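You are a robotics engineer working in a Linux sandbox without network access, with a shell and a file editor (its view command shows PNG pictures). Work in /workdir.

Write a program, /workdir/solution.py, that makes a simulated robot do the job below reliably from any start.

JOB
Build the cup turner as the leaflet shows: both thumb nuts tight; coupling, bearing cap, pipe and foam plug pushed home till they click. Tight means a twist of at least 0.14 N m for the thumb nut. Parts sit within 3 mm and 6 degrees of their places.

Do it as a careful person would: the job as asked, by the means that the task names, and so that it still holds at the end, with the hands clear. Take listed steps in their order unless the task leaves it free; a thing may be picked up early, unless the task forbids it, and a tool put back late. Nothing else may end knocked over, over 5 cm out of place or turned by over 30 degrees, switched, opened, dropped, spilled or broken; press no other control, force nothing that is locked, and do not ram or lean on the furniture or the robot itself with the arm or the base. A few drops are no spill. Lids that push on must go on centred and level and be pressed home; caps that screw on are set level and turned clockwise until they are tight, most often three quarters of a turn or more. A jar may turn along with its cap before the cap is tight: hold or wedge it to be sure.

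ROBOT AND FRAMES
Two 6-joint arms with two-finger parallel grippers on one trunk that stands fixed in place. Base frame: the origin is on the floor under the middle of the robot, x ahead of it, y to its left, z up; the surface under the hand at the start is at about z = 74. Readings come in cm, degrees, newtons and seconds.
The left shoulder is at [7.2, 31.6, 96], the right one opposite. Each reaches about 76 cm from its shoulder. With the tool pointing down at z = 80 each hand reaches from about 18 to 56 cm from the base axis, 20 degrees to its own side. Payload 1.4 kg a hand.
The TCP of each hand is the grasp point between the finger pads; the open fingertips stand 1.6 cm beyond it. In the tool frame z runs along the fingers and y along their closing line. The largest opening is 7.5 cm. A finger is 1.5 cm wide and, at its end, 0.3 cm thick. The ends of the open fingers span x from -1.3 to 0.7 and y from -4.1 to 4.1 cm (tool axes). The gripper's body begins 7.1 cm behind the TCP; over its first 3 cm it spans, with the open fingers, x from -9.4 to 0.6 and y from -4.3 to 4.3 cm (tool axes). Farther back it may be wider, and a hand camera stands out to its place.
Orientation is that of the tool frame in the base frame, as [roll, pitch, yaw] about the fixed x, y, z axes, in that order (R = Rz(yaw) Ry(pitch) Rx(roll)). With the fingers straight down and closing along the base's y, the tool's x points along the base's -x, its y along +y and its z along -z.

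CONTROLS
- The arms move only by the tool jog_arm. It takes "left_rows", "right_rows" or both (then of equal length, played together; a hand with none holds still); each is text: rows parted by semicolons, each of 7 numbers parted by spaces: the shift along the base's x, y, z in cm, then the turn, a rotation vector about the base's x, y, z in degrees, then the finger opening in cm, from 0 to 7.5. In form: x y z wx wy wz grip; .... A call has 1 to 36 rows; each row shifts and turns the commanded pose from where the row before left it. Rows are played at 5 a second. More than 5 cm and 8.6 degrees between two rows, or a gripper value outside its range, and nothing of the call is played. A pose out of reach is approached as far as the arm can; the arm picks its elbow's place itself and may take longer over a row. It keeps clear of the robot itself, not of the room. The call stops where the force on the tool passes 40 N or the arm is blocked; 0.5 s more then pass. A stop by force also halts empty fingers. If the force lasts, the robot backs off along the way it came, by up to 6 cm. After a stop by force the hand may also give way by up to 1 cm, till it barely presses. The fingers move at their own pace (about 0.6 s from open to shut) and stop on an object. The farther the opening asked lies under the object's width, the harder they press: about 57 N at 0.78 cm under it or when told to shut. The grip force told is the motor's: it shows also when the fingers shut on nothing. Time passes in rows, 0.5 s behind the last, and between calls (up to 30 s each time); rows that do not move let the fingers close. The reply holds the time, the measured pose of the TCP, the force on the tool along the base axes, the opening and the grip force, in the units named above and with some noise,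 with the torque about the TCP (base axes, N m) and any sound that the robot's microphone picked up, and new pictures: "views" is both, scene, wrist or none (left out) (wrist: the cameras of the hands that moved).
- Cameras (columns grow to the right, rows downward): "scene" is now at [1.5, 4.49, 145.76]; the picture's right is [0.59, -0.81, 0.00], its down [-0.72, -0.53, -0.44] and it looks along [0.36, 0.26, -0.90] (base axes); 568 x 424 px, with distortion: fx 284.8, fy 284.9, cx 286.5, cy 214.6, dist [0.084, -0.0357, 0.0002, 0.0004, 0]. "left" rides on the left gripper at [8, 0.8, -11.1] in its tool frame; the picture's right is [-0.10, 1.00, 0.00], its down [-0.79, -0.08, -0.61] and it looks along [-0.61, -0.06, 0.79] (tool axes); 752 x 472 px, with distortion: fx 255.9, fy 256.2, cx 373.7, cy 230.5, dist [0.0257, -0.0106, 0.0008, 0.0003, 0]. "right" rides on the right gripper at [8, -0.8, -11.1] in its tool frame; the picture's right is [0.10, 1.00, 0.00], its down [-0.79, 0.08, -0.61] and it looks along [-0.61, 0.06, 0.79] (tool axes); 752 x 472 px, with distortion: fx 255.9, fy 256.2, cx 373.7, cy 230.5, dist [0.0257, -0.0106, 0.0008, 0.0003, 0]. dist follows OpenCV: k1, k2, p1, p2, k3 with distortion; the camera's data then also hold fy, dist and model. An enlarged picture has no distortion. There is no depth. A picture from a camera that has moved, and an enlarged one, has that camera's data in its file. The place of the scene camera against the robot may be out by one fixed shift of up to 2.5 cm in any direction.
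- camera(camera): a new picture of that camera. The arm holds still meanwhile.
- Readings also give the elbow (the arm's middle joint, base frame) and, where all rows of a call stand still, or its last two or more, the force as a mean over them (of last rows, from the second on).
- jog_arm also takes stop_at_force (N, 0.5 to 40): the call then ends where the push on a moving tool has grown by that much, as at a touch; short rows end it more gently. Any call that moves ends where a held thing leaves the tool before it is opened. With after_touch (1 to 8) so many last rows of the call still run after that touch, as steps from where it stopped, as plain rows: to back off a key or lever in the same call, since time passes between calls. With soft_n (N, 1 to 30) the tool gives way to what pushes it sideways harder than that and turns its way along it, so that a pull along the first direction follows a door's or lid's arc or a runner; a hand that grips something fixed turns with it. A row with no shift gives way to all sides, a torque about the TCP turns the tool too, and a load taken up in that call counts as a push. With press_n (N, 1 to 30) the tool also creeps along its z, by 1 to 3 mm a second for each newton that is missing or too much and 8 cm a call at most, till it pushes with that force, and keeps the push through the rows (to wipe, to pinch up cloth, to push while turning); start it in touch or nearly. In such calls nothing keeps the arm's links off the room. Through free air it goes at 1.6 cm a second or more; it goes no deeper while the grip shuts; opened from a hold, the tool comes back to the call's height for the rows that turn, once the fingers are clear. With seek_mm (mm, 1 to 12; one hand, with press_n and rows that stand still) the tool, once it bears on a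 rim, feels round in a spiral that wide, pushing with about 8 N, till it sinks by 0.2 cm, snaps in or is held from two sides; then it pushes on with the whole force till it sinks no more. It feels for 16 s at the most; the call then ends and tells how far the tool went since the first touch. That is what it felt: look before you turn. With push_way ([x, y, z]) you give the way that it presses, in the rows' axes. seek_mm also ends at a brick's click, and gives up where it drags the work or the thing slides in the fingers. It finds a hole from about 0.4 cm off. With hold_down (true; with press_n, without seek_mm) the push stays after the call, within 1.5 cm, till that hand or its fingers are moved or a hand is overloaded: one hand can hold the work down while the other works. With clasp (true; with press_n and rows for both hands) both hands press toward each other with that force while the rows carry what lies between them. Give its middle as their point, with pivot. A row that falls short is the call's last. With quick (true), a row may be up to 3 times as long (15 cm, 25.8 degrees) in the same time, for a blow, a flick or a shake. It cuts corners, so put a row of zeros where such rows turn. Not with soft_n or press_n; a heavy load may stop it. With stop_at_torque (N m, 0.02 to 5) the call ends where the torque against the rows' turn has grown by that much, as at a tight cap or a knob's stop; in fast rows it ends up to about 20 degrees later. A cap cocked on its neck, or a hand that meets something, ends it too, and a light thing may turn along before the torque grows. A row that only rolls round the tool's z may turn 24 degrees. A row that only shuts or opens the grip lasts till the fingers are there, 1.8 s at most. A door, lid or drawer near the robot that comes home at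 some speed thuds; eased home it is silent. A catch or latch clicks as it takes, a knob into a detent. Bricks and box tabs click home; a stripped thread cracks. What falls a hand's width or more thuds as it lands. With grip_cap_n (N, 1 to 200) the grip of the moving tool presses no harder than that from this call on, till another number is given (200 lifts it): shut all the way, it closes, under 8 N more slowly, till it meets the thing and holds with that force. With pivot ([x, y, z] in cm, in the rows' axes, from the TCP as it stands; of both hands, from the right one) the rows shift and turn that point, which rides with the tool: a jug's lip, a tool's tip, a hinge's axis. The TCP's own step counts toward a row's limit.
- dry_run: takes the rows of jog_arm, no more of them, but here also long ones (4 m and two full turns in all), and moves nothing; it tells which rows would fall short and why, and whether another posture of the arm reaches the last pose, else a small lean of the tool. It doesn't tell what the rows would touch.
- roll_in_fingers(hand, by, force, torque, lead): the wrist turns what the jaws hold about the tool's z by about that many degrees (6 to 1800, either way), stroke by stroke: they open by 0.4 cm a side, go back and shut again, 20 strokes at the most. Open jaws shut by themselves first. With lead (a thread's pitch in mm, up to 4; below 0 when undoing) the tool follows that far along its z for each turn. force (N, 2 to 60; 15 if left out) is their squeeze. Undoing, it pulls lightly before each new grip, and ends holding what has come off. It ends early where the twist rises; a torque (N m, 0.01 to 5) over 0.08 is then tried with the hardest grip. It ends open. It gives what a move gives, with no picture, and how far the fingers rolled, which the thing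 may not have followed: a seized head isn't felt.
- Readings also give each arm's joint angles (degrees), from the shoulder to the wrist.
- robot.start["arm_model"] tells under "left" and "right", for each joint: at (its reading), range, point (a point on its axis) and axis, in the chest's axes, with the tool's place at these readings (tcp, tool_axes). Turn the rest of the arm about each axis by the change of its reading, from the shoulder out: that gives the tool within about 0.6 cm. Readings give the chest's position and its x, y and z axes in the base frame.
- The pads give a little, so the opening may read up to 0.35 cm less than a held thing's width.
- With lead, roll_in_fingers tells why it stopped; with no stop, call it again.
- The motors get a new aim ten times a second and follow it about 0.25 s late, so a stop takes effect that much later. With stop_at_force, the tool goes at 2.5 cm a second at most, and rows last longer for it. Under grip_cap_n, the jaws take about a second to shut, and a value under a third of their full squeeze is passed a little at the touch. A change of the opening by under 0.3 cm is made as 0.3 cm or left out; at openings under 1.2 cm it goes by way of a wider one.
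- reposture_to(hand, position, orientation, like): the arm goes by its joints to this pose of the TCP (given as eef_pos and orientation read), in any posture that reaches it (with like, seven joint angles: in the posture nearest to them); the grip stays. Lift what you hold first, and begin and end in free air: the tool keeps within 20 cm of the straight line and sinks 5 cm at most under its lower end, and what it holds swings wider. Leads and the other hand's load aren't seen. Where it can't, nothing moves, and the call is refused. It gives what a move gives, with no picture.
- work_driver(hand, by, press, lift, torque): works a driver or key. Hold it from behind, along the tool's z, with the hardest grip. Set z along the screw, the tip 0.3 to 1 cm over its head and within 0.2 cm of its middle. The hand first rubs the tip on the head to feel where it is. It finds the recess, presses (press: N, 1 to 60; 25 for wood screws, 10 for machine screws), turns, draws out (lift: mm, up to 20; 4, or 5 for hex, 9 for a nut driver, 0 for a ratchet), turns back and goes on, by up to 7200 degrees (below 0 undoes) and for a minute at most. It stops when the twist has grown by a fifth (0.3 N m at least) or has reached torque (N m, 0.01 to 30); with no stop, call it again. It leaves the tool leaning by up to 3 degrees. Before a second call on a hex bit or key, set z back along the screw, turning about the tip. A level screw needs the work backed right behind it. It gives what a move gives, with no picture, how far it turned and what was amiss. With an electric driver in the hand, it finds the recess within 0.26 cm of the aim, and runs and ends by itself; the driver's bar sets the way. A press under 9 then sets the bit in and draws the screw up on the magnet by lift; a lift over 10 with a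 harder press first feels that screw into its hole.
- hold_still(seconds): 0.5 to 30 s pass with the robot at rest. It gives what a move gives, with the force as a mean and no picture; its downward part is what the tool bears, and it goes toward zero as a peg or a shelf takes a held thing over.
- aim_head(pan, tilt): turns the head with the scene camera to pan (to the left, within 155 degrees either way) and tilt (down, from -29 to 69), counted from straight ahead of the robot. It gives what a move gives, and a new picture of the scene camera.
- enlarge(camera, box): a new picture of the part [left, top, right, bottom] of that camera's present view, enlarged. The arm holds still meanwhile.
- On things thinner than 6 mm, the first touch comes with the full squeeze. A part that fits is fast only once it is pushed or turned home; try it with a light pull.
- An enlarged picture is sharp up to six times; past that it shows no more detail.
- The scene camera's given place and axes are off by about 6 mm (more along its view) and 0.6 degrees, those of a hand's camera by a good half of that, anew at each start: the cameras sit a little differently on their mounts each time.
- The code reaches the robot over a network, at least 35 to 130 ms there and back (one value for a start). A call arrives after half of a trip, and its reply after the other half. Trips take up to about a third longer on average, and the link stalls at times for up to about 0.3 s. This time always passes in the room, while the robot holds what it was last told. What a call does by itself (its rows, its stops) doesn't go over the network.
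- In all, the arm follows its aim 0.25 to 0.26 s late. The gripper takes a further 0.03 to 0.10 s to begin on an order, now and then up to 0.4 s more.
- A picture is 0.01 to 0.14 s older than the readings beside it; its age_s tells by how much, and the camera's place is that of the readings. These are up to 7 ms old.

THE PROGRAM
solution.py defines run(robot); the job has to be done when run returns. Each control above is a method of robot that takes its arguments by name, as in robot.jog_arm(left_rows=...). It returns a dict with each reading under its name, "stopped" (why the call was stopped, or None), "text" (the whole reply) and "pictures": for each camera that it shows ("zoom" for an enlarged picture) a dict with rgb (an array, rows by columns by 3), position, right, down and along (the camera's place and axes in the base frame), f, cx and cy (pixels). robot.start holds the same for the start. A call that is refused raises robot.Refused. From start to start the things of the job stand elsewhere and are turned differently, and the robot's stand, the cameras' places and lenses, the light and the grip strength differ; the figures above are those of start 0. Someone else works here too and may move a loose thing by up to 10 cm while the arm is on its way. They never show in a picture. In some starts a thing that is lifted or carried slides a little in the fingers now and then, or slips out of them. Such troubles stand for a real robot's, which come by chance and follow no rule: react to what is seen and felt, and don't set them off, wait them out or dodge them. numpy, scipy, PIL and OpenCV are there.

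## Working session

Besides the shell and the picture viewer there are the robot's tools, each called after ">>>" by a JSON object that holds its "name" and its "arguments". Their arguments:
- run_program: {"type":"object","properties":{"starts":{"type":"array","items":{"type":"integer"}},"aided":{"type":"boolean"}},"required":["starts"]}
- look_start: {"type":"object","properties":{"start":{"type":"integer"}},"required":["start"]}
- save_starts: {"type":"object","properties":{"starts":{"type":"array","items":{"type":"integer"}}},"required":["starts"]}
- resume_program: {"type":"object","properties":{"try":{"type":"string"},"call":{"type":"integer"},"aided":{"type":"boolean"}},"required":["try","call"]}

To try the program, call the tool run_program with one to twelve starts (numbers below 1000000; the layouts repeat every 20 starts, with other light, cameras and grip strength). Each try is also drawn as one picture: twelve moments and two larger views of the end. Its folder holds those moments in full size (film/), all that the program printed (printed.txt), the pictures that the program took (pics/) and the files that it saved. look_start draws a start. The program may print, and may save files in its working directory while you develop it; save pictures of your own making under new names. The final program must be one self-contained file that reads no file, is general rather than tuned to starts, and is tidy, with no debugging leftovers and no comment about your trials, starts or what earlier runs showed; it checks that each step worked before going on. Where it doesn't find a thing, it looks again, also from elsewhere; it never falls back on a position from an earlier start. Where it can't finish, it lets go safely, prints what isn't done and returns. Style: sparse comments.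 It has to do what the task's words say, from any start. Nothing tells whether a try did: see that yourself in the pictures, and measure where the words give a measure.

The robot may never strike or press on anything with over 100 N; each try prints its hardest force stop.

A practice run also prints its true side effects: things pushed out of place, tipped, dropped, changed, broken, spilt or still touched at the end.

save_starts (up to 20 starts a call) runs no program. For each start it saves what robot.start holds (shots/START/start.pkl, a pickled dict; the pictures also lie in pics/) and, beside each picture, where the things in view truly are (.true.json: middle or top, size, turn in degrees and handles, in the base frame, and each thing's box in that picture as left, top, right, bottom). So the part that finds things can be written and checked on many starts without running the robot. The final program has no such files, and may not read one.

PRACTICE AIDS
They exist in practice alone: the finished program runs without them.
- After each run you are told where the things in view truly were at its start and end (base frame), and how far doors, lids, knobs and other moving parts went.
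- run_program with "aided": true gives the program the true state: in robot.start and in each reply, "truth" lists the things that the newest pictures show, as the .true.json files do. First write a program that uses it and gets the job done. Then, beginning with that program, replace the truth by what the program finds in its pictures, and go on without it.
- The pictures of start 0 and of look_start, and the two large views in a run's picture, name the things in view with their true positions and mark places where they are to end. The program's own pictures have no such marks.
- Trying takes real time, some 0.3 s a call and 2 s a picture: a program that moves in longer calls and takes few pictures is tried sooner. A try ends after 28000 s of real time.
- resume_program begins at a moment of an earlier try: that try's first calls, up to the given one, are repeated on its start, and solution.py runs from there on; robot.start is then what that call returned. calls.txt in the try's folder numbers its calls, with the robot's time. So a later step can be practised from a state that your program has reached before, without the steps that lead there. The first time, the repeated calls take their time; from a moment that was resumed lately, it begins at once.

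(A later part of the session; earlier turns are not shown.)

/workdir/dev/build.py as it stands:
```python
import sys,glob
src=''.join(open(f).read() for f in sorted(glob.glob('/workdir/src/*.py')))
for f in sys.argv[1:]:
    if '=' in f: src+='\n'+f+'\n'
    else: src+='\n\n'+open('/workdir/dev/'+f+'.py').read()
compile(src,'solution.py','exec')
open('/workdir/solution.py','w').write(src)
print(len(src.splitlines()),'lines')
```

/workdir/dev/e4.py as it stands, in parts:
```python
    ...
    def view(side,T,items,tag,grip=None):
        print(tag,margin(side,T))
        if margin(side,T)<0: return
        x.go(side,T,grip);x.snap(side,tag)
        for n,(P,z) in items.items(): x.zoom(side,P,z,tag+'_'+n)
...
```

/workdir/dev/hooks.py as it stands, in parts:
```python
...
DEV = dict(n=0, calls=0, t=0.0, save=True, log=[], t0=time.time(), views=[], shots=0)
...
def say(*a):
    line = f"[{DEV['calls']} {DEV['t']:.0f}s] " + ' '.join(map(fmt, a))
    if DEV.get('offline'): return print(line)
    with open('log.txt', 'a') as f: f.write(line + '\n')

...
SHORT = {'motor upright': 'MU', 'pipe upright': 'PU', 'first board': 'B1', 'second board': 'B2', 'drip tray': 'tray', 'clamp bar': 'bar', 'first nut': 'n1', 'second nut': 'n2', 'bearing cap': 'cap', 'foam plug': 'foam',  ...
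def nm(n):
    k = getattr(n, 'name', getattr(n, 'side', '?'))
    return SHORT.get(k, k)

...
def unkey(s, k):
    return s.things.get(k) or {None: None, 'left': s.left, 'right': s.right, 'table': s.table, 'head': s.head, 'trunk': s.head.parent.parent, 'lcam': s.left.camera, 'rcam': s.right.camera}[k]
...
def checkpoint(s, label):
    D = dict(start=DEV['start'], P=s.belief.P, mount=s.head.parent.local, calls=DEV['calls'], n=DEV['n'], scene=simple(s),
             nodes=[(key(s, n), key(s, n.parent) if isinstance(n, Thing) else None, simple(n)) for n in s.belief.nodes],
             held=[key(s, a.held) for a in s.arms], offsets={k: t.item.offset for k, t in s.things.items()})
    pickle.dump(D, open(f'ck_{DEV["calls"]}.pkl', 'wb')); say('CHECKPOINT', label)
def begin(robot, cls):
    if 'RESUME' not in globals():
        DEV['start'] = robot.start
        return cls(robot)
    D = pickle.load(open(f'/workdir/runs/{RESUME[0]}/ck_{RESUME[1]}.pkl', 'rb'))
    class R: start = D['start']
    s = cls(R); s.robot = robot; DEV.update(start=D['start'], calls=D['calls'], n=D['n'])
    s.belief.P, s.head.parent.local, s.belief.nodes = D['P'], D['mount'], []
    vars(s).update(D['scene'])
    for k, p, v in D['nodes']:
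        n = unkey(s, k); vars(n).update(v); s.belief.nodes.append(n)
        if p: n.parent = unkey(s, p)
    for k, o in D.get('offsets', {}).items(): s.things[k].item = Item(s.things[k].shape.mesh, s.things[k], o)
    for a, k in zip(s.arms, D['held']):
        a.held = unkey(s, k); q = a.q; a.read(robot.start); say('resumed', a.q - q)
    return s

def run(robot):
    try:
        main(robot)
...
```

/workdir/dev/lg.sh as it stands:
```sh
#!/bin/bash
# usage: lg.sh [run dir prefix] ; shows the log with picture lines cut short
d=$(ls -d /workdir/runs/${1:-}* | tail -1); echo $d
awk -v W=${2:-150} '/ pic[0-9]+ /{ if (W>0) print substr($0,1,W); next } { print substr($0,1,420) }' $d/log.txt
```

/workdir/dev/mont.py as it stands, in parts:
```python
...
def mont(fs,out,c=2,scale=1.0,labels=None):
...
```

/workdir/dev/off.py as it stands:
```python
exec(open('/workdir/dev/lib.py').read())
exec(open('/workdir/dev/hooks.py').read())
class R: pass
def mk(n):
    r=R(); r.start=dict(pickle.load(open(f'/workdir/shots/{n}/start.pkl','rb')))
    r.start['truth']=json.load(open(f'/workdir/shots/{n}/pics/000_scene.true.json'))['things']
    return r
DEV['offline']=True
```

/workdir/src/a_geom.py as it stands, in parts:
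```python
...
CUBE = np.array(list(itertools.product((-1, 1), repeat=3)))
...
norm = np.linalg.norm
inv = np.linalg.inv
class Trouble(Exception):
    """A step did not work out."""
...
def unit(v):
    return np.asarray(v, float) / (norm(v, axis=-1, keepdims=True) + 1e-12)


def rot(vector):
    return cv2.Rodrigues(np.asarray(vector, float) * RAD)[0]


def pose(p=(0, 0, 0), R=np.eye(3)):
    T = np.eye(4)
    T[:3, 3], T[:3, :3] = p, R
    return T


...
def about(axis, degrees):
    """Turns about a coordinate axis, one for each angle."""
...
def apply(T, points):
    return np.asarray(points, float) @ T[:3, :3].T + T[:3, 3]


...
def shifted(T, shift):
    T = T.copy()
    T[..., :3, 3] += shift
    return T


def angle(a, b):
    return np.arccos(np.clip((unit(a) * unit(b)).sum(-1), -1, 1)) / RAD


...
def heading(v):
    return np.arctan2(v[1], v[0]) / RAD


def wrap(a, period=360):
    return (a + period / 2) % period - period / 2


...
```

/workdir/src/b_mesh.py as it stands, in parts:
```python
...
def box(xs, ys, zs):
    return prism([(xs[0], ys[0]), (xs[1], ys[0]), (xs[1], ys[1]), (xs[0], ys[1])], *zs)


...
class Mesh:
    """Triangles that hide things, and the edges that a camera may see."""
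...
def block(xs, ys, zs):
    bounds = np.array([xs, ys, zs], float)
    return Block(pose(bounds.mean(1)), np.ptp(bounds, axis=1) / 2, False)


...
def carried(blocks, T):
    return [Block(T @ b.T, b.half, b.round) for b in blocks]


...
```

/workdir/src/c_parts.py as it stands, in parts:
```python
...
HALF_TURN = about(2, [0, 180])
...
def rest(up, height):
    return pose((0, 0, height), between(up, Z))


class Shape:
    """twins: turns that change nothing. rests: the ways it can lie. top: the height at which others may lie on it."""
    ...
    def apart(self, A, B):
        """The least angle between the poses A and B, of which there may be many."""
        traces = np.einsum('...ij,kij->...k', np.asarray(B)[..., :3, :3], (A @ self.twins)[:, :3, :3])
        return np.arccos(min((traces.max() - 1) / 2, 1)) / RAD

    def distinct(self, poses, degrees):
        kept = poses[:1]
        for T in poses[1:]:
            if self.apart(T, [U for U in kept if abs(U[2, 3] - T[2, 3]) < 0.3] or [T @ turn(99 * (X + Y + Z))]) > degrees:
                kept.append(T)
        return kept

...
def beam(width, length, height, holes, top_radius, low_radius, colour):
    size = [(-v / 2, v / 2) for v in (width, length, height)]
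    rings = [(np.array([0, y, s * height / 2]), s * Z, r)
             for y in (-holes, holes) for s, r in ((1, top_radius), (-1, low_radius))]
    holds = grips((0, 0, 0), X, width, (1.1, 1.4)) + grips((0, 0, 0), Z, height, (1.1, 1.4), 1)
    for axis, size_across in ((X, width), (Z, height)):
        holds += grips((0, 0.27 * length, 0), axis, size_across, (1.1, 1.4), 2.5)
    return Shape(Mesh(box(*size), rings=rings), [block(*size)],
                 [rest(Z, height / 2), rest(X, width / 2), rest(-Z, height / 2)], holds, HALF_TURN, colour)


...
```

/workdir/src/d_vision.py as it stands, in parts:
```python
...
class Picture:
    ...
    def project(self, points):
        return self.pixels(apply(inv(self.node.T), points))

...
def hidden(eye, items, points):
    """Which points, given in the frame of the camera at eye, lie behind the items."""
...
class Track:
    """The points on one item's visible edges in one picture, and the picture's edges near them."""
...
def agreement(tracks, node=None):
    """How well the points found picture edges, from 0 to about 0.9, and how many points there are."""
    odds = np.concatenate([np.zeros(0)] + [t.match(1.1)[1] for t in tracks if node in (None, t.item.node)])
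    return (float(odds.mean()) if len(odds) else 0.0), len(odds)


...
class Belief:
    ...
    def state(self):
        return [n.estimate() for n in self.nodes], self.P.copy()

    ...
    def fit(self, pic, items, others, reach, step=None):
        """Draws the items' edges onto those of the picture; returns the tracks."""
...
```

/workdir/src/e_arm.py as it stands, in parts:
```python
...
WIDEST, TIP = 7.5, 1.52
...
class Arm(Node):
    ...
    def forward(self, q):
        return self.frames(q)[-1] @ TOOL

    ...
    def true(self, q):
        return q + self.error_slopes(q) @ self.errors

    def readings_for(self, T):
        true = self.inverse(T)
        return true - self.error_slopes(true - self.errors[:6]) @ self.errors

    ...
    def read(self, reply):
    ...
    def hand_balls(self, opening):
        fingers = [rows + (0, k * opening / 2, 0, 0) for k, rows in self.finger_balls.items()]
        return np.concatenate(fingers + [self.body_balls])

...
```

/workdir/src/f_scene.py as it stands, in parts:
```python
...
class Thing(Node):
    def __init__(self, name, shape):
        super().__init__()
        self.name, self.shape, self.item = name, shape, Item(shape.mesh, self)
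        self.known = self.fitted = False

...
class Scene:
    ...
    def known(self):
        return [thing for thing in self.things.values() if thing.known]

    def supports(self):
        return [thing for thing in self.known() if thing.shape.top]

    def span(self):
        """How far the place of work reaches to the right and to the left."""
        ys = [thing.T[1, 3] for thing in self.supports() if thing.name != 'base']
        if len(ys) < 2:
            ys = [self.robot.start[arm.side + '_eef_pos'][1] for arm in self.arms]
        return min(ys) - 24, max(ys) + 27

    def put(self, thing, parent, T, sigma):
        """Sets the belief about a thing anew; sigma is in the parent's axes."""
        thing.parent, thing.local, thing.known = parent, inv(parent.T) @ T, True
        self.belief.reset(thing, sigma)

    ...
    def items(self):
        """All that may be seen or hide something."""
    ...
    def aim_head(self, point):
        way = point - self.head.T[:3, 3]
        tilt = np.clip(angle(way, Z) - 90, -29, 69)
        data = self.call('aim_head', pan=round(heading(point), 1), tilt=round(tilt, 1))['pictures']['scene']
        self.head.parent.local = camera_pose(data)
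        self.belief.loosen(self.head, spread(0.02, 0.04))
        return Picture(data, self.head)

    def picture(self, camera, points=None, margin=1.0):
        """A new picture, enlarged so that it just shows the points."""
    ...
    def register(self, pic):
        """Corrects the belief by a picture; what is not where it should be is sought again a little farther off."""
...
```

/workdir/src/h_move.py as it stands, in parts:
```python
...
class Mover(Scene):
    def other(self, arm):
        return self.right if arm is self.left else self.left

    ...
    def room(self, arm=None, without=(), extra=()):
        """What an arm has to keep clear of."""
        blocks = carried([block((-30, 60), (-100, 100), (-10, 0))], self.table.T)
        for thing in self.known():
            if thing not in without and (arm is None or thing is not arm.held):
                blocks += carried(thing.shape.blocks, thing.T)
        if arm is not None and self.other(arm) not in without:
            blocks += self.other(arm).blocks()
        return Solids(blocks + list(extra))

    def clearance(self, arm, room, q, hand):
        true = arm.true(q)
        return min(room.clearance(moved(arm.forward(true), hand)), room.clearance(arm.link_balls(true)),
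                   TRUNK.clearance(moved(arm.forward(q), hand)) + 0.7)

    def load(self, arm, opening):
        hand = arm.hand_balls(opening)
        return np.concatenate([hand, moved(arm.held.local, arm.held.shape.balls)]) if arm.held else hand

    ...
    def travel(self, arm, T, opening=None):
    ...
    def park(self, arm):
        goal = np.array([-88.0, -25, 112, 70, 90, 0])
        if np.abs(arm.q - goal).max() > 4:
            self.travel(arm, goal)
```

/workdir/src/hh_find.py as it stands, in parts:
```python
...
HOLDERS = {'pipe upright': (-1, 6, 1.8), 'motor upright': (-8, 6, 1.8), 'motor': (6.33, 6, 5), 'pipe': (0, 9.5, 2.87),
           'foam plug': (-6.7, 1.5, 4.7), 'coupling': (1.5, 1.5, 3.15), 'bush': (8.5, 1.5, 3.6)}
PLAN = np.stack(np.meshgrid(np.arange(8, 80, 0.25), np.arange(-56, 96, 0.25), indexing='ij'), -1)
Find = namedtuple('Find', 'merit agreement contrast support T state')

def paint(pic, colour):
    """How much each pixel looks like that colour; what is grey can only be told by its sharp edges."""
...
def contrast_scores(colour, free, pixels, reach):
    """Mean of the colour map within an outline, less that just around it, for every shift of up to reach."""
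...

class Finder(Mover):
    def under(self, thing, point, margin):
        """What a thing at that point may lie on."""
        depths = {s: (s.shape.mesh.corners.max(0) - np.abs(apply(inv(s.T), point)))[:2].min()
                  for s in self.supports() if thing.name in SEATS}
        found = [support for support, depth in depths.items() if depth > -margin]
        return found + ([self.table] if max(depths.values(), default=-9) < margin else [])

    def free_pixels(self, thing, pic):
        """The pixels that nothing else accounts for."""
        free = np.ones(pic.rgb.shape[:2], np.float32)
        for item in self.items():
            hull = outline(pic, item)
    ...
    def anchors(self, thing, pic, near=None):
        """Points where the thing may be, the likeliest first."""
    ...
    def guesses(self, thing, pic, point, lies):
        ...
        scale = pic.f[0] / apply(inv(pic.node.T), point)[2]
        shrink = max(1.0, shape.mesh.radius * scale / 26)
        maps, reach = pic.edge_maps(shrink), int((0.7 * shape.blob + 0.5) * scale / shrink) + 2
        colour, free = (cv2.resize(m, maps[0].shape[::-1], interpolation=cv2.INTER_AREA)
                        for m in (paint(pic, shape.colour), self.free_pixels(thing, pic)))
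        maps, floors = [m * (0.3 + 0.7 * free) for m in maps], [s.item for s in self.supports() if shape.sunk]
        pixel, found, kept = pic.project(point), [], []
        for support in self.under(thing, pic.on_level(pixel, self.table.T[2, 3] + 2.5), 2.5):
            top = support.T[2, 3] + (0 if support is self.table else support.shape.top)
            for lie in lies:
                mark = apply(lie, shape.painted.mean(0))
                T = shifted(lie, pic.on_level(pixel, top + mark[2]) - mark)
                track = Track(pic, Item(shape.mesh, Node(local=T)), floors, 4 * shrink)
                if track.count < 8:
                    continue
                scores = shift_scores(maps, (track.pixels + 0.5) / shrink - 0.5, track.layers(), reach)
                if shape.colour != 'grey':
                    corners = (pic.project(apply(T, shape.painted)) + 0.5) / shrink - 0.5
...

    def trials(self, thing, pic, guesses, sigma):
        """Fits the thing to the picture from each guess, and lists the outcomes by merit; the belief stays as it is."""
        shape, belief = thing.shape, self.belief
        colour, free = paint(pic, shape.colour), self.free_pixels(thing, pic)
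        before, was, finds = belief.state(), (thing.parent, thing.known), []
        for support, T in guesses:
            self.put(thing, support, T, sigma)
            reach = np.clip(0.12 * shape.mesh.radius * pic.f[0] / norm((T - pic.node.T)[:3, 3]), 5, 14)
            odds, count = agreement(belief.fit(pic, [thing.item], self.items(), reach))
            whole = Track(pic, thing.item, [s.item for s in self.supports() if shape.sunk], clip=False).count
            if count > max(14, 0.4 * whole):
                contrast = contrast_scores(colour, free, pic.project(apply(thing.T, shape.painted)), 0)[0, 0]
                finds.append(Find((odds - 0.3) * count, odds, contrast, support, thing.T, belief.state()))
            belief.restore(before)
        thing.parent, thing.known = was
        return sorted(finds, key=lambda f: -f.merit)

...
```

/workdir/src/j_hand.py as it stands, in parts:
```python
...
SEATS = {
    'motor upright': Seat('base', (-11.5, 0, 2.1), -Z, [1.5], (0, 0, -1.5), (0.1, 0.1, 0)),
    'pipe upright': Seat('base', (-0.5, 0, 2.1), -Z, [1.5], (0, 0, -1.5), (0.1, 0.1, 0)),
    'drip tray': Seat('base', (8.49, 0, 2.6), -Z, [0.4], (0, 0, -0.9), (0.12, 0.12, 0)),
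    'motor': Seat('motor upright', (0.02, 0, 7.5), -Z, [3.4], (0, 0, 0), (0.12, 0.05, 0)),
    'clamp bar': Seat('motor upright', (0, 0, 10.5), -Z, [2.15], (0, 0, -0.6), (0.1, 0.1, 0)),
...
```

```bash
cd /workdir && python - <<'EOF'
import re
p='src/hh_find.py'; s=open(p).read()
a=s.index("    def trials(self"); 
s=s[:a]+'''    def trials(self, thing, pic, guesses):
        """Fits the thing to the picture from each guess, and lists the outcomes by merit; the belief stays as it is."""
        shape, belief, loose = thing.shape, self.belief, 0.3 + 0.05 * thing.shape.mesh.radius
        colour, free = paint(pic, shape.colour), self.free_pixels(thing, pic)
        before, was, finds = belief.state(), (thing.parent, thing.known), []
        for support, T in guesses:
            aslant = shape.slant(T) > 7
            self.put(thing, support, T, (loose, loose, 0.5, 12, 12, 8) if aslant else (loose, loose, 0.08, 1, 1, 5))
            reach = np.clip(0.12 * shape.mesh.radius * pic.f[0] / norm((T - pic.node.T)[:3, 3]), 5, 14)
            odds, count = agreement(belief.fit(pic, [thing.item], self.items(), reach))
            whole = Track(pic, thing.item, [s.item for s in self.supports() if shape.sunk], clip=False).count
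            if count > max(14, 0.4 * whole):
                contrast = contrast_scores(colour, free, pic.project(apply(thing.T, shape.painted)), 0)[0, 0]
                odds -= 0.07 * aslant
                likeness = odds + (0.3 if shape.colour in ('grey', 'print') else 0.5 * contrast)
                finds.append(Find((odds - 0.3) * count, likeness, support, thing.T, belief.state()))
            belief.restore(before)
        thing.parent, thing.known = was
        return sorted(finds, key=lambda f: -f.merit)

    def adopt(self, thing, find):
        thing.parent, thing.known = find.support, True
        self.belief.restore(find.state)

    def zoom(self, camera, thing, point):
        return self.picture(camera, point + (1.1 * thing.shape.mesh.radius + 1) * CUBE * (1, 1, 0.3))

    def recognise(self, thing, camera, point):
        """Takes the thing to be where the camera shows it near the point, if it does."""
        shape, pic = thing.shape, self.zoom(camera, thing, point)
        enough = 0.72 if thing.name in SEATS and shape.colour != 'grey' else 0.85
        finds = self.trials(thing, pic, self.guesses(thing, pic, point, shape.lies))
        if thing.name in SEATS and 0 < enough - max((f.likeness for f in finds), default=0) < 0.15:
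            finds = self.trials(thing, pic, self.guesses(thing, pic, point, shape.leans))
        say('   ', thing.name, point[:2], [(f.merit, f.likeness) for f in finds[:3]])
        best = next((f for f in finds if f.likeness > enough), None)
        if best:
            self.adopt(thing, best)
            thing.doubtful = thing.name in SEATS
        return best

    def find_in_holder(self, thing, camera, wide):
        places = [(board, board.T @ flip @ pose(HOLDERS[thing.name])) for board in self.boards() for flip in HALF_TURN]
        for find in self.trials(thing, wide, places)[:2]:
            if find.likeness > 0.6 and not thing.known:
                T, middle = find.T, thing.shape.mesh.middle
                turned = T @ pose(middle) @ HALF_TURN[1] @ pose(-middle)
                finds = self.trials(thing, self.zoom(camera, thing, T[:3, 3]), [(find.support, U) for U in (T, turned)])
                say('   ', thing.name, 'holder', T[:2, 3], [(f.merit, f.likeness) for f in finds[:3]])
                best = max(finds, key=lambda f: f.likeness + 0.08 * f.T[:3, 0] @ T[:3, 0], default=None)
                if best and best.likeness > 0.76:
                    self.adopt(thing, best)

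    def scan(self, camera, things, near=None, anywhere=True, spurned=()):
        """Seeks the things in the camera's present view."""
        wide = self.picture(camera)
        self.register(wide)
        for thing in things:
            if thing.name in HOLDERS and not thing.known:
                self.find_in_holder(thing, camera, wide)
            if not thing.known and (anywhere or thing.name not in HOLDERS):
                for point in self.anchors(thing, wide, near):
                    fresh = all(shape is not thing.shape or norm((point - p)[:2]) > 2 for shape, p in spurned)
                    if fresh and self.recognise(thing, camera, point):
                        break

    def look_at(self, point, distance, slope, axis=Z, sights=()):
        """Brings a hand camera to see the point, along the axis if it can, and not along the earlier sights."""
        turns = (about(2, np.arange(-180, 180, 20))[:, None] @ about(1, 180 - np.arange(-15, 46, 15))).reshape(-1, 4, 4)
        options = []
        for arm, far, off in itertools.product(self.arms, (1, 1.25, 1.6), (22, 33, 43)):
            ray = far * distance * (rot(-off * Y) @ Z)
            poses = shifted(turns, point - turns[:, :3, :3] @ (arm.camera.local[:3, 3] + ray))
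            sight, ease, q = unit(turns[:, :3, :3] @ ray), arm.ease(poses), arm.readings_for(poses)
            cost = ((angle(sight, -Z) - slope) / 12) ** 2 + 6 * far + 12 / np.maximum(ease, 1)
            cost += norm(q - arm.q, axis=1) / 150 - 4 * np.abs(unit(sight * (1, 1, 0)) @ axis)
            for earlier in sights:
                cost += 6 * np.maximum(1 - angle(sight, earlier) / 60, 0)
            options += [(cost[k], arm, q[k], sight[k]) for k in np.flatnonzero(ease > 4) if not arm.held]
        rooms = {arm: self.room(arm, (self.other(arm),)) for arm in self.arms}
        screens = [thing.item for thing in self.known()] + [self.plate]
        for _, arm, q, sight in sorted(options, key=lambda option: option[0]):
            eye = arm.forward(arm.true(q)) @ arm.camera.local
            covered = hidden(eye, screens, apply(inv(eye), point + 0.8 * (CUBE + Z))).mean() > 0.3
            if not covered and self.clearance(arm, rooms[arm], q, arm.hand_balls(WIDEST)) > 2.3:
                self.park(self.other(arm))
                self.travel(arm, q, WIDEST)
                return arm.side, sight
        raise Trouble('no camera can get a view')

    def inspect(self, thing):
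        """Settles from close by how a loose thing lies; forgets it if it is not there."""
        shape, point, support = thing.shape, apply(thing.T, thing.shape.painted.mean(0)), thing.parent
        axis = thing.T[:3, 0 if thing.name in HOLDERS else 2] * (1, 1, 0)
        sights, rivals = [], []
        thing.known = thing.doubtful = False
        while len(sights) < 2:
            camera, sight = self.look_at(point, 21 + shape.mesh.radius, 45, axis, sights)
            sights.append(sight)
            wide = self.picture(camera)
            self.register(wide)
            near = [p for p in self.anchors(thing, wide, point) if norm(np.cross(p - point, sight)) < 2.5]
            aim = near[0] if near and shape.colour != 'grey' else point
            pic = self.zoom(camera, thing, aim)
            spy('inspect', self, thing, pic, aim)
            if rivals:
                lies = [pose((0, 0, f.T[2, 3] - self.top_of(f.support)), f.T[:3, :3]) for _, f in rivals]
                again = [self.trials(thing, pic, self.guesses(thing, pic, aim, [lie]))[:1] for lie in lies]
                rivals = [(merit + f.merit, f) for (merit, _), finds in zip(rivals, again) for f in finds]
            else:
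                guesses = self.guesses(thing, pic, aim, shape.lies) + self.guesses(thing, pic, aim, shape.leans)
                for f in self.trials(thing, pic, guesses):
                    if f.likeness > 0.65 and all(shape.apart(f.T, g.T) > 12 for _, g in rivals):
                        rivals.append((f.merit, f))
            rivals = sorted(rivals, key=lambda rival: -rival[0])[:4]
            say('    inspect', thing.name, sight, [(m, f.likeness, nm(f.support), int(angle(f.T[:3, 2], Z)), int(shape.slant(f.T))) for m, f in rivals])
            if rivals and rivals[0][1].likeness > 0.9 and all(merit < 0.7 * rivals[0][0] for merit, _ in rivals[1:]):
                break
        if rivals and rivals[0][1].likeness > 0.78:
            self.adopt(thing, rivals[0][1])

    def outlooks(self, near):
        """Brings one camera after another to a new view of the work, and names it."""
        sights = {}
        for _ in range(3):
            low, high = self.span()
            middle = np.array([38, (low + high - 3) / 2, 76])
            spots = [board.T[:3, 3] for board in self.boards()] if len(self.boards()) > 1 else []
            spots += [middle + (dx, dy, 0) for dx in (-8, 10) for dy in (30, -30, 0)]
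            for k, spot in enumerate([near] * (near is not None) + [None] + spots):
                if spot is None:
                    for arm in self.arms:
                        self.park(arm)
                    self.aim_head(middle)
                    yield 'scene'
                    continue
                try:
                    camera, sight = self.look_at(spot, 36, 22 + 12 * len(sights.setdefault(k, [])), sights=sights[k])
                except Trouble:
                    continue
                sights[k].append(sight)
                yield camera

    def search(self, things, near=None, views=14):
        """Looks from one place after another till the things are found."""
        spurned = []
        for count, camera in enumerate(itertools.islice(self.outlooks(near), views)):
            say('outlook', count, camera, [nm(t) for t in things if not t.known])
            self.scan(camera, things, near, near is not None or count > 3, spurned)
            for thing in things:
                if thing.doubtful:
                    point = thing.T[:3, 3]
                    try:
                        self.inspect(thing)
                    except Trouble:
                        thing.known = True
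                    if not thing.known and count % 5 < 4:
                        spurned.append((thing.shape, point))
            if all(thing.known for thing in things):
                break

    def survey(self):
        things = list(self.things.values())
        self.scan('scene', things[:1])
        self.search([thing for thing in things if thing.name in HOLDERS or thing.name not in SEATS])
        self.search([thing for thing in things if thing.name not in HOLDERS], views=9)
'''
s=s.replace("Find = namedtuple('Find', 'merit agreement contrast support T state')","Find = namedtuple('Find', 'merit likeness support T state')")
s=s.replace("""            top = support.T[2, 3] + (0 if support is self.table else support.shape.top)
""","""            top = self.top_of(support)
""")
s=s.replace("""class Finder(Mover):
""","""class Finder(Mover):
    def top_of(self, support):
        return support.T[2, 3] + (0 if support is self.table else support.shape.top)

""")
open(p,'w').write(s)

p='src/f_scene.py'; s=open(p).read()
s=s.replace("self.known = self.fitted = False","self.known = self.doubtful = self.fitted = False")
s=s.replace('''    def span(self):
        """How far the place of work reaches to the right and to the left."""
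        ys = [thing.T[1, 3] for thing in self.supports() if thing.name != 'base']
''','''    def boards(self):
        return [thing for thing in self.supports() if thing.name != 'base']

    def span(self):
        """How far the place of work reaches to the right and to the left."""
        ys = [board.T[1, 3] for board in self.boards()]
''')
open(p,'w').write(s)

p='src/h_move.py'; s=open(p).read()
s=s.replace('''        blocks = carried([block((-30, 60), (-100, 100), (-10, 0))], self.table.T)
''','''        (low, high), every = self.span(), (-150, 150)
        blocks = carried([block((-30, 60), every, (-10, 0))], self.table.T)
        blocks += [block(every, (high, 150), (0, 150)), block((10, 150), (-150, low), (70, 82)),
                   block((72 if self.things['leaflet'].known else 50, 150), every, (70, 101))]
        if not all(self.things[name].known for name in HOLDERS):
            blocks.append(block((10, 150), every, (70, 88)))
''')
s=s.replace("        if np.abs(arm.q - goal).max() > 4:","        if np.abs(arm.q - goal).max() > 4 and not arm.held:")
open(p,'w').write(s)

p='src/c_parts.py'; s=open(p).read()
s=s.replace('''    def distinct(self''','''    def slant(self, T):
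        """How far a pose leans from the nearest way to lie."""
        return angle((T @ self.twins)[:, None, 2, :3], np.array(self.rests)[:, 2, :3]).min()

    def distinct(self''')
s=s.replace('''    rings = [(np.array([0, y, s * height / 2]), s * Z, r)
             for y in (-holes, holes) for s, r in ((1, top_radius), (-1, low_radius))]
''','''    rings = [(np.array([0, y, s * height / 2]), s * Z, r)
             for y in (-holes, holes) for s, r in ((1, top_radius), (-1, low_radius))]
''')
s=s.replace('''    return Shape(Mesh(box(*size), rings=rings), [block(*size)],
                 [rest(Z, height / 2), rest(X, width / 2), rest(-Z, height / 2)], holds, HALF_TURN, colour)''','''    rests = [rest(Z, height / 2), rest(X, width / 2)] + [rest(-Z, height / 2)] * (top_radius != low_radius)
    return Shape(Mesh(box(*size), rings=rings), [block(*size)], rests, holds, HALF_TURN, colour)''')
open(p,'w').write(s)

p='dev/hooks.py'; s=open(p).read()
s+='''
def spy(kind, s, thing, pic, aim):
    if DEV.get('offline'): return
    DEV['spied'] = DEV.get('spied', 0) + 1
    checkpoint(s, kind)
    pickle.dump(dict(ck=DEV['calls'], thing=thing.name, aim=aim, cam=[k for k, v in s.cameras.items() if v is pic.node][0], rgb=cv2.imencode('.png', pic.rgb)[1], f=pic.f, centre=pic.centre, dist=pic.dist), open(f"spy{DEV['spied']:02d}.pkl", 'wb'))

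TN = {'base': 'turner base', 'motor': 'geared motor', 'first nut': 'thumb nut', 'second nut': 'thumb nut', 'coupling': 'shaft coupling', 'bush': 'bearing bush', 'pipe': 'banded pipe', 'foam plug': 'green foam plug', 'first board': 'board', 'second board': 'board'}
def report(s, tr, th):
    if not th.known: return f'{nm(th)}:MISSING'
    if th.name == 'leaflet': return ''
    c = apply(th.T, th.shape.mesh.middle); ts = [t for t in tr if t['name'].endswith(TN.get(th.name, th.name))]
    if not ts: return f'{nm(th)}:notruth'
    t = min(ts, key=lambda t: norm(c[:2] - t['centre'][:2])); ref = s.things['base']; tb = [x for x in tr if x['name'] == 'turner base'][0]
    d = norm(c[:2] - t['centre'][:2] - (ref.T[:2, 3] - tb['centre'][:2]) * (th is not ref)); dz = c[2] - t['centre'][2]
    bad = d > 1.2 + (th is ref) or abs(dz) > 0.8; ex = ''
    if th.name in ('base', 'drip tray', 'clamp bar', 'first board', 'second board'): bad |= abs(wrap(heading(th.T[:3, 0]) - t['yaw'], 360 if th is ref else 180)) > 5
    if th.name in ('motor', 'coupling', 'foam plug', 'pipe'): bad |= abs(wrap(heading(th.T[:3, 0]) + 90)) > 30
    if 'nut' in th.name or th.name in ('bearing cap', 'drip tray', 'clamp bar'): bad |= abs(angle(th.T[:3, 2], Z) - t['tilt']) > 10; ex = f"t{angle(th.T[:3, 2], Z):.0f}/{t['tilt']}"
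    if 'upright' in th.name: bad |= angle(th.T[:3, 2], Z) > 5
    return f'{nm(th)}:BAD d{d:.1f} z{dz:.1f} y{heading(th.T[:3, 0]):.0f} {ex}' if bad else ''
'''
s=s.replace("""    pickle.dump(D, open(f'ck_{DEV["calls"]}.pkl', 'wb')); say('CHECKPOINT', label)""","""    if not os.path.exists('start.pkl'): pickle.dump(dict(D['start']), open('start.pkl', 'wb'))
    del D['start']
    pickle.dump(D, open(f'ck_{DEV["calls"]}.pkl', 'wb')); say('CHECKPOINT', label)""")
s=s.replace('''    D = pickle.load(open(f'/workdir/runs/{RESUME[0]}/ck_{RESUME[1]}.pkl', 'rb'))
    class R: start = D['start']
''','''    return restore(robot, cls, *RESUME)
def restore(robot, cls, run, call):
    D = pickle.load(open(f'/workdir/runs/{run}/ck_{call}.pkl', 'rb')); D['start'] = pickle.load(open(f'/workdir/runs/{run}/start.pkl', 'rb'))
    class R: start = D['start']
''')
s=s.replace('''        a.held = unkey(s, k); q = a.q; a.read(robot.start); say('resumed', a.q - q)
    return s''','''        a.held = unkey(s, k); q = a.q
        if robot is not None: a.read(robot.start); say('resumed', a.q - q)
    if robot is None: s.robot = R
    else: robot.start.update({k: v for k, v in D['start'].items() if k.endswith('eef_pos')})
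    return s''')
s=s.replace("def nm(n):\n    k = getattr(n, 'name', getattr(n, 'side', '?'))","def nm(n):\n    k = getattr(n, 'name', getattr(n, 'side', 'table'))")
open(p,'w').write(s)
EOF
cat > dev/t6.py <<'EOF'
def main(robot):
    s = begin(robot, Finder)
    try: s.survey()
    finally:
        checkpoint(s, 'surveyed')
        print(f"t={DEV['t']:.0f}", *[x for x in (report(s, robot.start['truth'], t) for t in s.things.values()) if x])
EOF
python dev/build.py hooks t6; cat dev/lib.py
```

```text
2129 lines
import sys,glob,pickle,time,json
sys.path.insert(0,'/workdir/dev')
for _f in sorted(glob.glob('/workdir/src/*.py')): exec(compile(open(_f).read(),_f,'exec'))
from mont import mont
np.set_printoptions(precision=2,suppress=True,linewidth=170)
```

>>> {"name": "run_program", "arguments": {"starts": [0,2,6,9], "aided": true}}

```text
start 0: the program ran to its end; ended at 159 s after 78 calls; force stops 0; side effects: none; picture: runs/038_start0/film.png
truly, at the start (base frame, cm): turner base middle [32.5, 30.0, 75.0], turned -90.0 degrees; motor upright middle [37.2, 70.3, 81.0], turned -89.0 degrees; pipe upright middle [37.4, 63.3, 80.0], turned -89.0 degrees; drip tray middle [19.7, 11.2, 76.7], turned 67.0 degrees; geared motor middle [37.6, 55.2, 79.0], turned 97.0 degrees; clamp bar middle [45.1, 72.1, 76.4], turned -4.0 degrees; bearing bush middle [31.6, -8.9, 77.6], turned -95.0 degrees; thumb nut middle [31.1, 59.6, 76.4], turned 131.0 degrees; thumb nut middle [29.8, 47.2, 74.6], turned 6.0 degrees; shaft coupling middle [31.8, -1.8, 77.1], turned 89.0 degrees; bearing cap middle [19.9, 66.8, 76.4], turned 180.0 degrees; banded pipe middle [39.8, -0.5, 76.8], turned -95.0 degrees; green foam plug middle [31.9, 6.4, 78.6], turned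 -91.0 degrees; motor parts board middle [31.4, 62.2, 75.4], turned -89.0 degrees; pipe parts board middle [30.3, -0.3, 75.0], turned -91.0 degrees; purple t-shirt middle [35.1, -39.0, 76.8], its own corners (two of the hem, then the upper outer ends) [[33.3, -45.3, 74.2], [42.0, -42.4, 74.2], [44.7, -39.4, 74.1], [26.9, -43.4, 74.1]], the middle of its top edge [37.2, -29.0, 74.2], 20% lying open
truly, at the end (base frame, cm): turner base middle [32.5, 30.0, 75.0], turned -90.0 degrees; motor upright middle [37.2, 70.3, 81.0], turned -89.0 degrees; pipe upright middle [37.4, 63.3, 80.0], turned -89.0 degrees; drip tray middle [19.7, 11.2, 76.7], turned 67.0 degrees; geared motor middle [37.6, 55.2, 79.0], turned 97.0 degrees; clamp bar middle [45.1, 72.1, 76.4], turned -4.0 degrees; bearing bush middle [31.6, -8.9, 77.6], turned -95.0 degrees; thumb nut middle [31.1, 59.6, 76.4], turned 131.0 degrees; thumb nut middle [29.8, 47.2, 74.6], turned 6.0 degrees; shaft coupling middle [31.8, -1.8, 77.1], turned 89.0 degrees; bearing cap middle [19.9, 66.8, 76.4], turned 180.0 degrees; banded pipe middle [39.8, -0.5, 76.8], turned -95.0 degrees; green foam plug middle [31.9, 6.4, 78.6], turned -91.0 degrees; motor parts board middle [31.4, 62.2, 75.4], turned -89.0 degrees; purple t-shirt middle [35.1, -39.0, 76.8], its own corners (two of the hem, then the upper outer ends) [[33.3, -45.3, 74.2], [42.0, -42.4, 74.2], [44.7, -39.4, 74.1], [26.9, -43.4, 74.1]], the middle of its top edge [37.2, -29.0, 74.2], 20% lying open; cup turner leaflet middle [64.1, 27.6, 87.3], turned -89.0 degrees
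t=156 bar:MISSING
done 224s real, cpu 64

start 2: the program ran to its end; ended at 265 s after 121 calls; force stops 0; side effects: none; picture: runs/038_start2/film.png
truly, at the start (base frame, cm): turner base middle [50.9, 10.7, 75.0], turned -85.0 degrees; motor upright middle [53.5, 49.1, 81.0], turned -102.0 degrees; pipe upright middle [52.0, 42.2, 80.0], turned -102.0 degrees; drip tray middle [35.8, -23.2, 76.7], turned 95.0 degrees; geared motor middle [50.3, 34.3, 79.0], turned 83.0 degrees; clamp bar middle [36.4, 50.3, 76.4], turned 9.0 degrees; bearing bush middle [46.3, -28.2, 77.6], turned 134.0 degrees; thumb nut middle [45.2, 40.5, 76.4], turned -12.0 degrees; thumb nut middle [37.3, 31.2, 75.0], turned -158.0 degrees; shaft coupling middle [45.8, -21.2, 77.1], turned 94.0 degrees; bearing cap middle [40.8, 38.0, 76.4], turned -12.0 degrees; banded pipe middle [53.7, -19.1, 76.8], turned 134.0 degrees; green foam plug middle [45.2, -13.0, 78.6], turned -86.0 degrees; pipe parts board middle [44.2, -19.8, 75.0], turned -86.0 degrees; motor parts board middle [45.9, 42.5, 75.4], turned -102.0 degrees
truly, at the end (base frame, cm): turner base middle [50.9, 10.7, 75.0], turned -85.0 degrees; motor upright middle [53.5, 49.1, 81.0], turned -102.0 degrees; pipe upright middle [52.0, 42.2, 80.0], turned -102.0 degrees; drip tray middle [35.8, -23.2, 76.7], turned 95.0 degrees; geared motor middle [50.3, 34.3, 79.0], turned 83.0 degrees; clamp bar middle [36.4, 50.3, 76.4], turned 9.0 degrees; bearing bush middle [46.3, -28.2, 77.6], turned 134.0 degrees; thumb nut middle [45.2, 40.5, 76.4], turned -12.0 degrees; thumb nut middle [37.3, 31.2, 75.0], turned -158.0 degrees; shaft coupling middle [45.8, -21.2, 77.1], turned 94.0 degrees; bearing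 cap middle [40.8, 38.0, 76.4], turned -12.0 degrees; banded pipe middle [53.7, -19.1, 76.8], turned 134.0 degrees; green foam plug middle [45.2, -13.0, 78.6], turned -86.0 degrees; motor parts board middle [45.9, 42.5, 75.4], turned -102.0 degrees
t=262 n1:MISSING n2:BAD d0.7 z0.9 y46 t0/0
done 335s real, cpu 80

start 6: the program ran to its end; ended at 233 s after 118 calls; force stops 0; side effects: none; picture: runs/038_start6/film.png
truly, at the start (base frame, cm): turner base middle [35.9, 25.1, 75.0], turned -96.0 degrees; motor upright middle [49.5, 64.0, 81.0], turned -104.0 degrees; pipe upright middle [47.8, 57.2, 80.0], turned -104.0 degrees; drip tray middle [35.0, 2.0, 76.7], turned 82.0 degrees; geared motor middle [45.9, 49.3, 79.0], turned 84.0 degrees; clamp bar middle [38.9, 68.6, 76.4], turned -157.0 degrees; bearing bush middle [44.1, -14.1, 77.6], turned -112.0 degrees; thumb nut middle [57.3, 63.6, 76.4], turned 56.0 degrees; thumb nut middle [27.6, 45.7, 74.6], turned -14.0 degrees; shaft coupling middle [43.8, -7.1, 77.1], turned 93.0 degrees; bearing cap middle [25.1, 60.5, 74.7], turned 145.0 degrees; banded pipe middle [51.8, -5.3, 76.8], turned -112.0 degrees; green foam plug middle [43.5, 1.1, 78.6], turned -88.0 degrees; pipe parts board middle [42.3, -5.7, 75.0], turned -88.0 degrees; motor parts board middle [41.8, 57.6, 75.4], turned -104.0 degrees; purple t-shirt middle [45.1, -44.0, 76.8], its own corners (two of the hem, then the upper outer ends) [[43.3, -50.3, 74.2], [52.0, -47.4, 74.2], [54.7, -44.4, 74.1], [36.9, -48.4, 74.1]], the middle of its top edge [47.2, -34.0, 74.2], 20% lying open
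truly, at the end (base frame, cm): turner base middle [35.9, 25.1, 75.0], turned -96.0 degrees; motor upright middle [49.5, 64.0, 81.0], turned -104.0 degrees; pipe upright middle [47.8, 57.2, 80.0], turned -104.0 degrees; drip tray middle [35.0, 2.0, 76.7], turned 82.0 degrees; bearing bush middle [44.1, -14.1, 77.6], turned -112.0 degrees; thumb nut middle [27.6, 45.7, 74.6], turned -14.0 degrees; shaft coupling middle [43.8, -7.1, 77.1], turned 93.0 degrees; banded pipe middle [51.8, -5.3, 76.8], turned -112.0 degrees; green foam plug middle [43.5, 1.1, 78.6], turned -88.0 degrees; pipe parts board middle [42.3, -5.7, 75.0], turned -88.0 degrees
t=231 cap:BAD d0.0 z-0.1 y145 t1/180 n2:MISSING
done 316s real, cpu 84

start 9: the program ran to its end; ended at 246 s after 103 calls; force stops 0; side effects: none; picture: runs/038_start9/film.png
truly, at the start (base frame, cm): turner base middle [39.4, 25.4, 75.0], turned -79.0 degrees; motor upright middle [36.2, 64.4, 81.0], turned -88.0 degrees; pipe upright middle [36.5, 57.4, 80.0], turned -88.0 degrees; drip tray middle [25.9, -4.9, 76.7], turned -92.0 degrees; geared motor middle [36.8, 49.3, 79.0], turned 97.0 degrees; clamp bar middle [19.3, 64.8, 76.4], turned -170.0 degrees; bearing bush middle [35.7, -13.7, 77.6], turned 176.0 degrees; thumb nut middle [25.3, 65.3, 76.4], turned 6.0 degrees; thumb nut middle [34.3, 43.5, 75.1], turned 2.0 degrees; shaft coupling middle [35.9, -6.6, 77.1], turned 89.0 degrees; bearing cap middle [46.4, 57.7, 74.6], turned -143.0 degrees; banded pipe middle [43.9, -5.4, 76.8], turned 176.0 degrees; green foam plug middle [36.1, 1.6, 78.6], turned -92.0 degrees; pipe parts board middle [34.4, -5.1, 75.0], turned -92.0 degrees; motor parts board middle [30.5, 56.2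, 75.4], turned -88.0 degrees; purple t-shirt middle [35.1, -44.0, 76.8], its own corners (two of the hem, then the upper outer ends) [[33.3, -50.3, 74.2], [42.0, -47.4, 74.2], [44.7, -44.4, 74.1], [26.9, -48.4, 74.1]], the middle of its top edge [37.2, -34.0, 74.2], 20% lying open
truly, at the end (base frame, cm): turner base middle [39.4, 25.4, 75.0], turned -79.0 degrees; motor upright middle [36.2, 64.4, 81.0], turned -88.0 degrees; pipe upright middle [36.5, 57.4, 80.0], turned -88.0 degrees; drip tray middle [25.9, -4.9, 76.7], turned -92.0 degrees; geared motor middle [36.8, 49.3, 79.0], turned 97.0 degrees; clamp bar middle [19.3, 64.8, 76.4], turned -170.0 degrees; bearing bush middle [35.7, -13.7, 77.6], turned 176.0 degrees; thumb nut middle [25.3, 65.3, 76.4], turned 6.0 degrees; thumb nut middle [34.3, 43.5, 75.1], turned 2.0 degrees; shaft coupling middle [35.9, -6.6, 77.1], turned 89.0 degrees; bearing cap middle [46.4, 57.7, 74.6], turned -143.0 degrees; banded pipe middle [43.9, -5.4, 76.8], turned 176.0 degrees; green foam plug middle [36.1, 1.6, 78.6], turned -92.0 degrees; motor parts board middle [30.5, 56.2, 75.4], turned -88.0 degrees; purple t-shirt middle [35.1, -44.0, 76.8], its own corners (two of the hem, then the upper outer ends) [[33.3, -50.3, 74.2], [42.0, -47.4, 74.2], [44.7, -44.4, 74.1], [26.9, -48.4, 74.1]], the middle of its top edge [37.2, -34.0, 74.2], 20% lying open
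t=244 B1:BAD d2.4 z-0.8 y3  cap:BAD d0.8 z-1.2 y-90 t89/90 n2:BAD d1.3 z0.9 y130 t1/0
done 335s real, cpu 95
```

```bash
cd /workdir; for n in 0 2 6 9; do dev/lg.sh 038_start$n 0 | grep -E "inspect |outlook|Trace|Error|Trouble" | grep -v CHECK | cut -c1-210; done; ls runs/038_start0 | grep -v -E "^v|^ck|^spy"
```

```text
[6 16s] outlook 0 scene (leaflet B1 B2 PU MU motor pipe foam coup bush)
[18 21s] outlook 0 scene (tray cap bar n1 n2)
[30 38s]     inspect drip tray [-0.37  0.64 -0.67] ((56.86 0.94 B2 0 0) (41.74 1.02 B2 178 1) (13.75 0.80 table 170 9))
[35 62s]     inspect drip tray [-0.34 -0.59 -0.73] ((140.70 1.12 B2 0 0) (94.16 1.25 B2 179 0) (48.35 1.05 table 178 1))
[38 69s]     inspect first nut [ 0.52 -0.44 -0.73] ((36.72 0.92 table 0 0))
[39 80s] outlook 1 left (cap bar n2)
[47 88s]     inspect bearing cap [ 0.12  0.67 -0.73] ((49.98 1.12 B1 88 1) (49.72 1.13 B1 91 1) (39.28 1.05 B1 11 11) (36.55 1.02 B1 168 11))
[50 98s]     inspect bearing cap [ 0.64 -0.23 -0.73] ((97.11 1.11 B1 90 0) (97.06 1.10 B1 89 0) (62.95 0.86 B1 8 8) (57.78 0.84 B1 171 8))
[53 101s]     inspect second nut [ 0.7  -0.25 -0.67] ((35.95 0.81 B1 1 1))
[56 110s]     inspect second nut [ 0.37  0.64 -0.67] ((85.92 0.91 B1 0 0))
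[57 118s] outlook 2 left (bar)
[59 124s] outlook 3 left (bar)
[62 130s] outlook 4 left (bar)
[65 136s] outlook 5 left (bar)
[67 140s] outlook 6 left (bar)
[71 149s] outlook 7 scene (bar)
[75 156s] outlook 8 left (bar)
[6 15s] outlook 0 scene (leaflet B1 B2 PU MU motor pipe foam coup bush)
[19 24s] outlook 1 left (coup)
[22 37s] outlook 2 right (coup)
[25 52s] outlook 3 left (coup)
[27 57s] outlook 4 left (coup)
[34 74s] outlook 5 right (coup)
[38 83s] outlook 0 scene (tray cap bar n1 n2)
[47 95s]     inspect drip tray [ 0.52  0.44 -0.73] ((118.25 1.25 B2 1 1) (66.16 1.25 B2 179 0) (27.92 0.93 B2 166 13) (-17.57 0.67 B2 18 18))
[51 110s]     inspect bearing cap [ 0.68  0.   -0.73] ((56.50 1.13 B1 87 2) (54.33 1.12 B1 92 2) (41.56 0.92 B1 10 10) (37.55 0.98 B1 16 16))
[54 116s]     inspect bearing cap [-0.12  0.67 -0.73] ((120.13 1.12 B1 89 0) (119.68 1.12 B1 90 0) (63.55 0.83 B1 5 5) (-18.97 0.16 B1 10 10))
[57 120s]     inspect clamp bar [-0.12  0.67 -0.73] ((61.51 0.94 B1 0 0))
[60 126s]     inspect first nut [ 0.12  0.67 -0.73] ((33.72 0.87 table 47 42) (-5.26 0.67 table 131 41))
[63 136s]     inspect first nut [ 0.13 -0.73 -0.67] ((40.06 0.61 table 56 34) (3.43 0.64 table 127 37))
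[66 140s]     inspect second nut [ 0.57 -0.48 -0.67] ((41.75 0.87 B1 0 0))
[69 147s]     inspect second nut [ 0.57  0.48 -0.67] ((103.03 0.99 B1 0 0))
[70 153s] outlook 1 left (n1)
[76 167s] outlook 2 right (n1)
[83 185s] outlook 3 left (n1)
[88 193s] outlook 4 left (n1)
[93 197s]     inspect first nut [ 0.7  -0.25 -0.67] ((14.13 0.74 B1 1 1))
[96 206s]     inspect first nut [ 0.57  0.48 -0.67] ()
[98 219s] outlook 5 right (n1)
[105 238s] outlook 6 left (n1)
[112 252s] outlook 7 scene (n1)
[117 262s] outlook 8 left (n1)
[6 15s] outlook 0 scene (leaflet B1 B2 PU MU motor pipe foam coup bush)
[18 24s] outlook 1 left (B2 PU MU motor coup bush)
[25 39s] outlook 2 right (coup bush)
[30 52s] outlook 0 scene (tray cap bar n1 n2)
[45 70s]     inspect drip tray [ 0.37 -0.64 -0.67] ((123.65 1.20 B1 0 0) (84.00 1.35 B1 179 0) (25.43 0.72 B1 179 0) (10.40 0.72 B1 165 14))
[46 80s] outlook 1 left (cap bar n1 n2)
[57 93s]     inspect bearing cap [ 0.64 -0.23 -0.73] ((71.78 1.21 table 1 1) (66.61 1.16 table 177 2) (57.00 1.10 table 82 7) (55.88 1.08 table 97 7))
[60 100s]     inspect bearing cap [ 0.12  0.67 -0.73] ((135.89 1.16 table 1 1) (123.17 1.09 table 178 1) (83.30 0.87 table 94 10) (50.34 0.61 table 99 9))
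[63 104s]     inspect clamp bar [ 0.37  0.64 -0.67] ((67.60 0.88 B2 0 0) (47.61 0.74 B2 49 40))
[66 112s]     inspect clamp bar [ 0.7  -0.25 -0.67] ((152.69 1.04 B2 0 0) (114.56 0.87 B2 48 41))
[69 119s]     inspect first nut [ 0.68  0.   -0.73] ((41.31 0.83 table 177 2) (17.74 0.71 table 1 1) (4.89 0.67 table 44 44))
[72 127s]     inspect first nut [-0.13  0.73 -0.67] ((96.20 0.89 table 178 1) (62.87 0.84 table 0 0) (-10.07 0.44 table 44 44))
[74 142s] outlook 2 right (n2)
[81 159s] outlook 3 left (n2)
[88 178s] outlook 4 right (n2)
[95 197s] outlook 5 left (n2)
[102 210s] outlook 6 scene (n2)
[108 220s] outlook 7 left (n2)
[114 231s] outlook 8 left (n2)
[6 15s] outlook 0 scene (leaflet B1 B2 PU MU motor pipe foam coup bush)
[16 24s] outlook 1 left (PU MU motor coup)
[19 37s] outlook 2 right (PU MU motor coup)
[24 54s] outlook 3 left (PU MU motor coup)
[26 60s] outlook 4 left (PU MU motor coup)
[38 76s]     inspect pipe upright [ 0.13  0.73 -0.67] ((80.09 1.05 B1 0 0))
[41 82s]     inspect motor [ 0.14  0.78 -0.62] ((116.92 0.93 B1 0 0) (68.69 0.79 B1 22 22) (66.81 0.80 B1 23 22))
[42 90s] outlook 5 left (MU coup)
[52 111s]     inspect coupling [ 0.1   0.59 -0.8 ] ((54.79 0.83 B2 0 0) (43.30 0.81 B2 18 3))
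[56 128s]     inspect coupling [ 0.13 -0.73 -0.67] ((103.42 0.99 B2 0 0) (74.67 0.81 B2 18 3))
[58 138s] outlook 6 scene (MU)
[61 148s] outlook 7 left (MU)
[66 153s]     inspect motor upright [ 0.13  0.73 -0.67] ((95.24 1.03 B1 0 0) (26.89 0.72 B1 89 0))
[68 164s] outlook 0 scene (tray cap bar n1 n2)
[80 185s]     inspect drip tray [ 0.12  0.67 -0.73] ((115.95 1.11 B2 0 0) (72.94 1.16 B2 178 1) (-5.06 0.65 B2 20 20))
[84 202s]     inspect bearing cap [ 0.57  0.48 -0.67] ((45.04 1.11 table 88 1) (40.64 1.07 table 89 0) (34.32 1.01 table 168 11) (33.33 0.88 B1 0 0))
[87 209s]     inspect bearing cap [ 0.13  0.73 -0.67] ((104.04 1.13 table 89 2) (94.59 1.10 table 90 1) (63.20 0.88 table 172 7) (59.18 0.88 table 4 4))
[90 214s]     inspect first nut [-0.13  0.73 -0.67] ((34.03 0.81 table 86 4) (6.54 0.74 table 12 12) (6.38 0.66 table 89 0) (-2.05 0.73 table 46 44))
[93 225s]     inspect first nut [ 0.1  -0.59 -0.8 ] ((74.02 0.80 table 85 5) (28.69 0.71 table 88 1) (21.88 0.67 table 11 11) (-18.01 0.49 table 43 43))
[94 231s] outlook 1 left (bar n2)
[100 238s]     inspect clamp bar [ 0.68  0.   -0.73] ((91.86 0.96 B1 1 1))
[103 244s]     inspect second nut [ 0.64 -0.23 -0.73] ((51.51 0.93 B1 0 0))
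calls.txt
film
film.png
log.pkl
log.txt
pics
printed.txt
solution.py
start.pkl
```

```bash
cd /workdir && cat > dev/sp.py <<'EOF'
exec(open('/workdir/dev/off.py').read())
def spies(pattern, *names):
    for f in sorted(glob.glob(f'/workdir/runs/{pattern}/spy*.pkl')):
        d = pickle.load(open(f, 'rb'))
        if not names or any(n in d['thing'] for n in names):
            d['run'] = f.split('/')[-2]; d['rgb'] = cv2.imdecode(d['rgb'], 1); yield d
def load(d, cls=None):
    s = restore(None, cls or Finder, d['run'], d['ck'])
    pic = Picture(dict(rgb=d['rgb'], f=d['f'][0], fy=d['f'][1], cx=d['centre'][0] + 0.5, cy=d['centre'][1] + 0.5, dist=d['dist']), s.cameras[d['cam']])
    return s, s.things[d['thing']], pic, d['aim']
EOF
cat > /tmp/a.py <<'EOF'
exec(open('/workdir/dev/sp.py').read())
L=list(spies('038*','cap'))
mont([d['rgb'] for d in L],'/tmp/m.png',2,0.9,[d['run'] for d in L])
EOF
python /tmp/a.py
```

```text
(no output)
```

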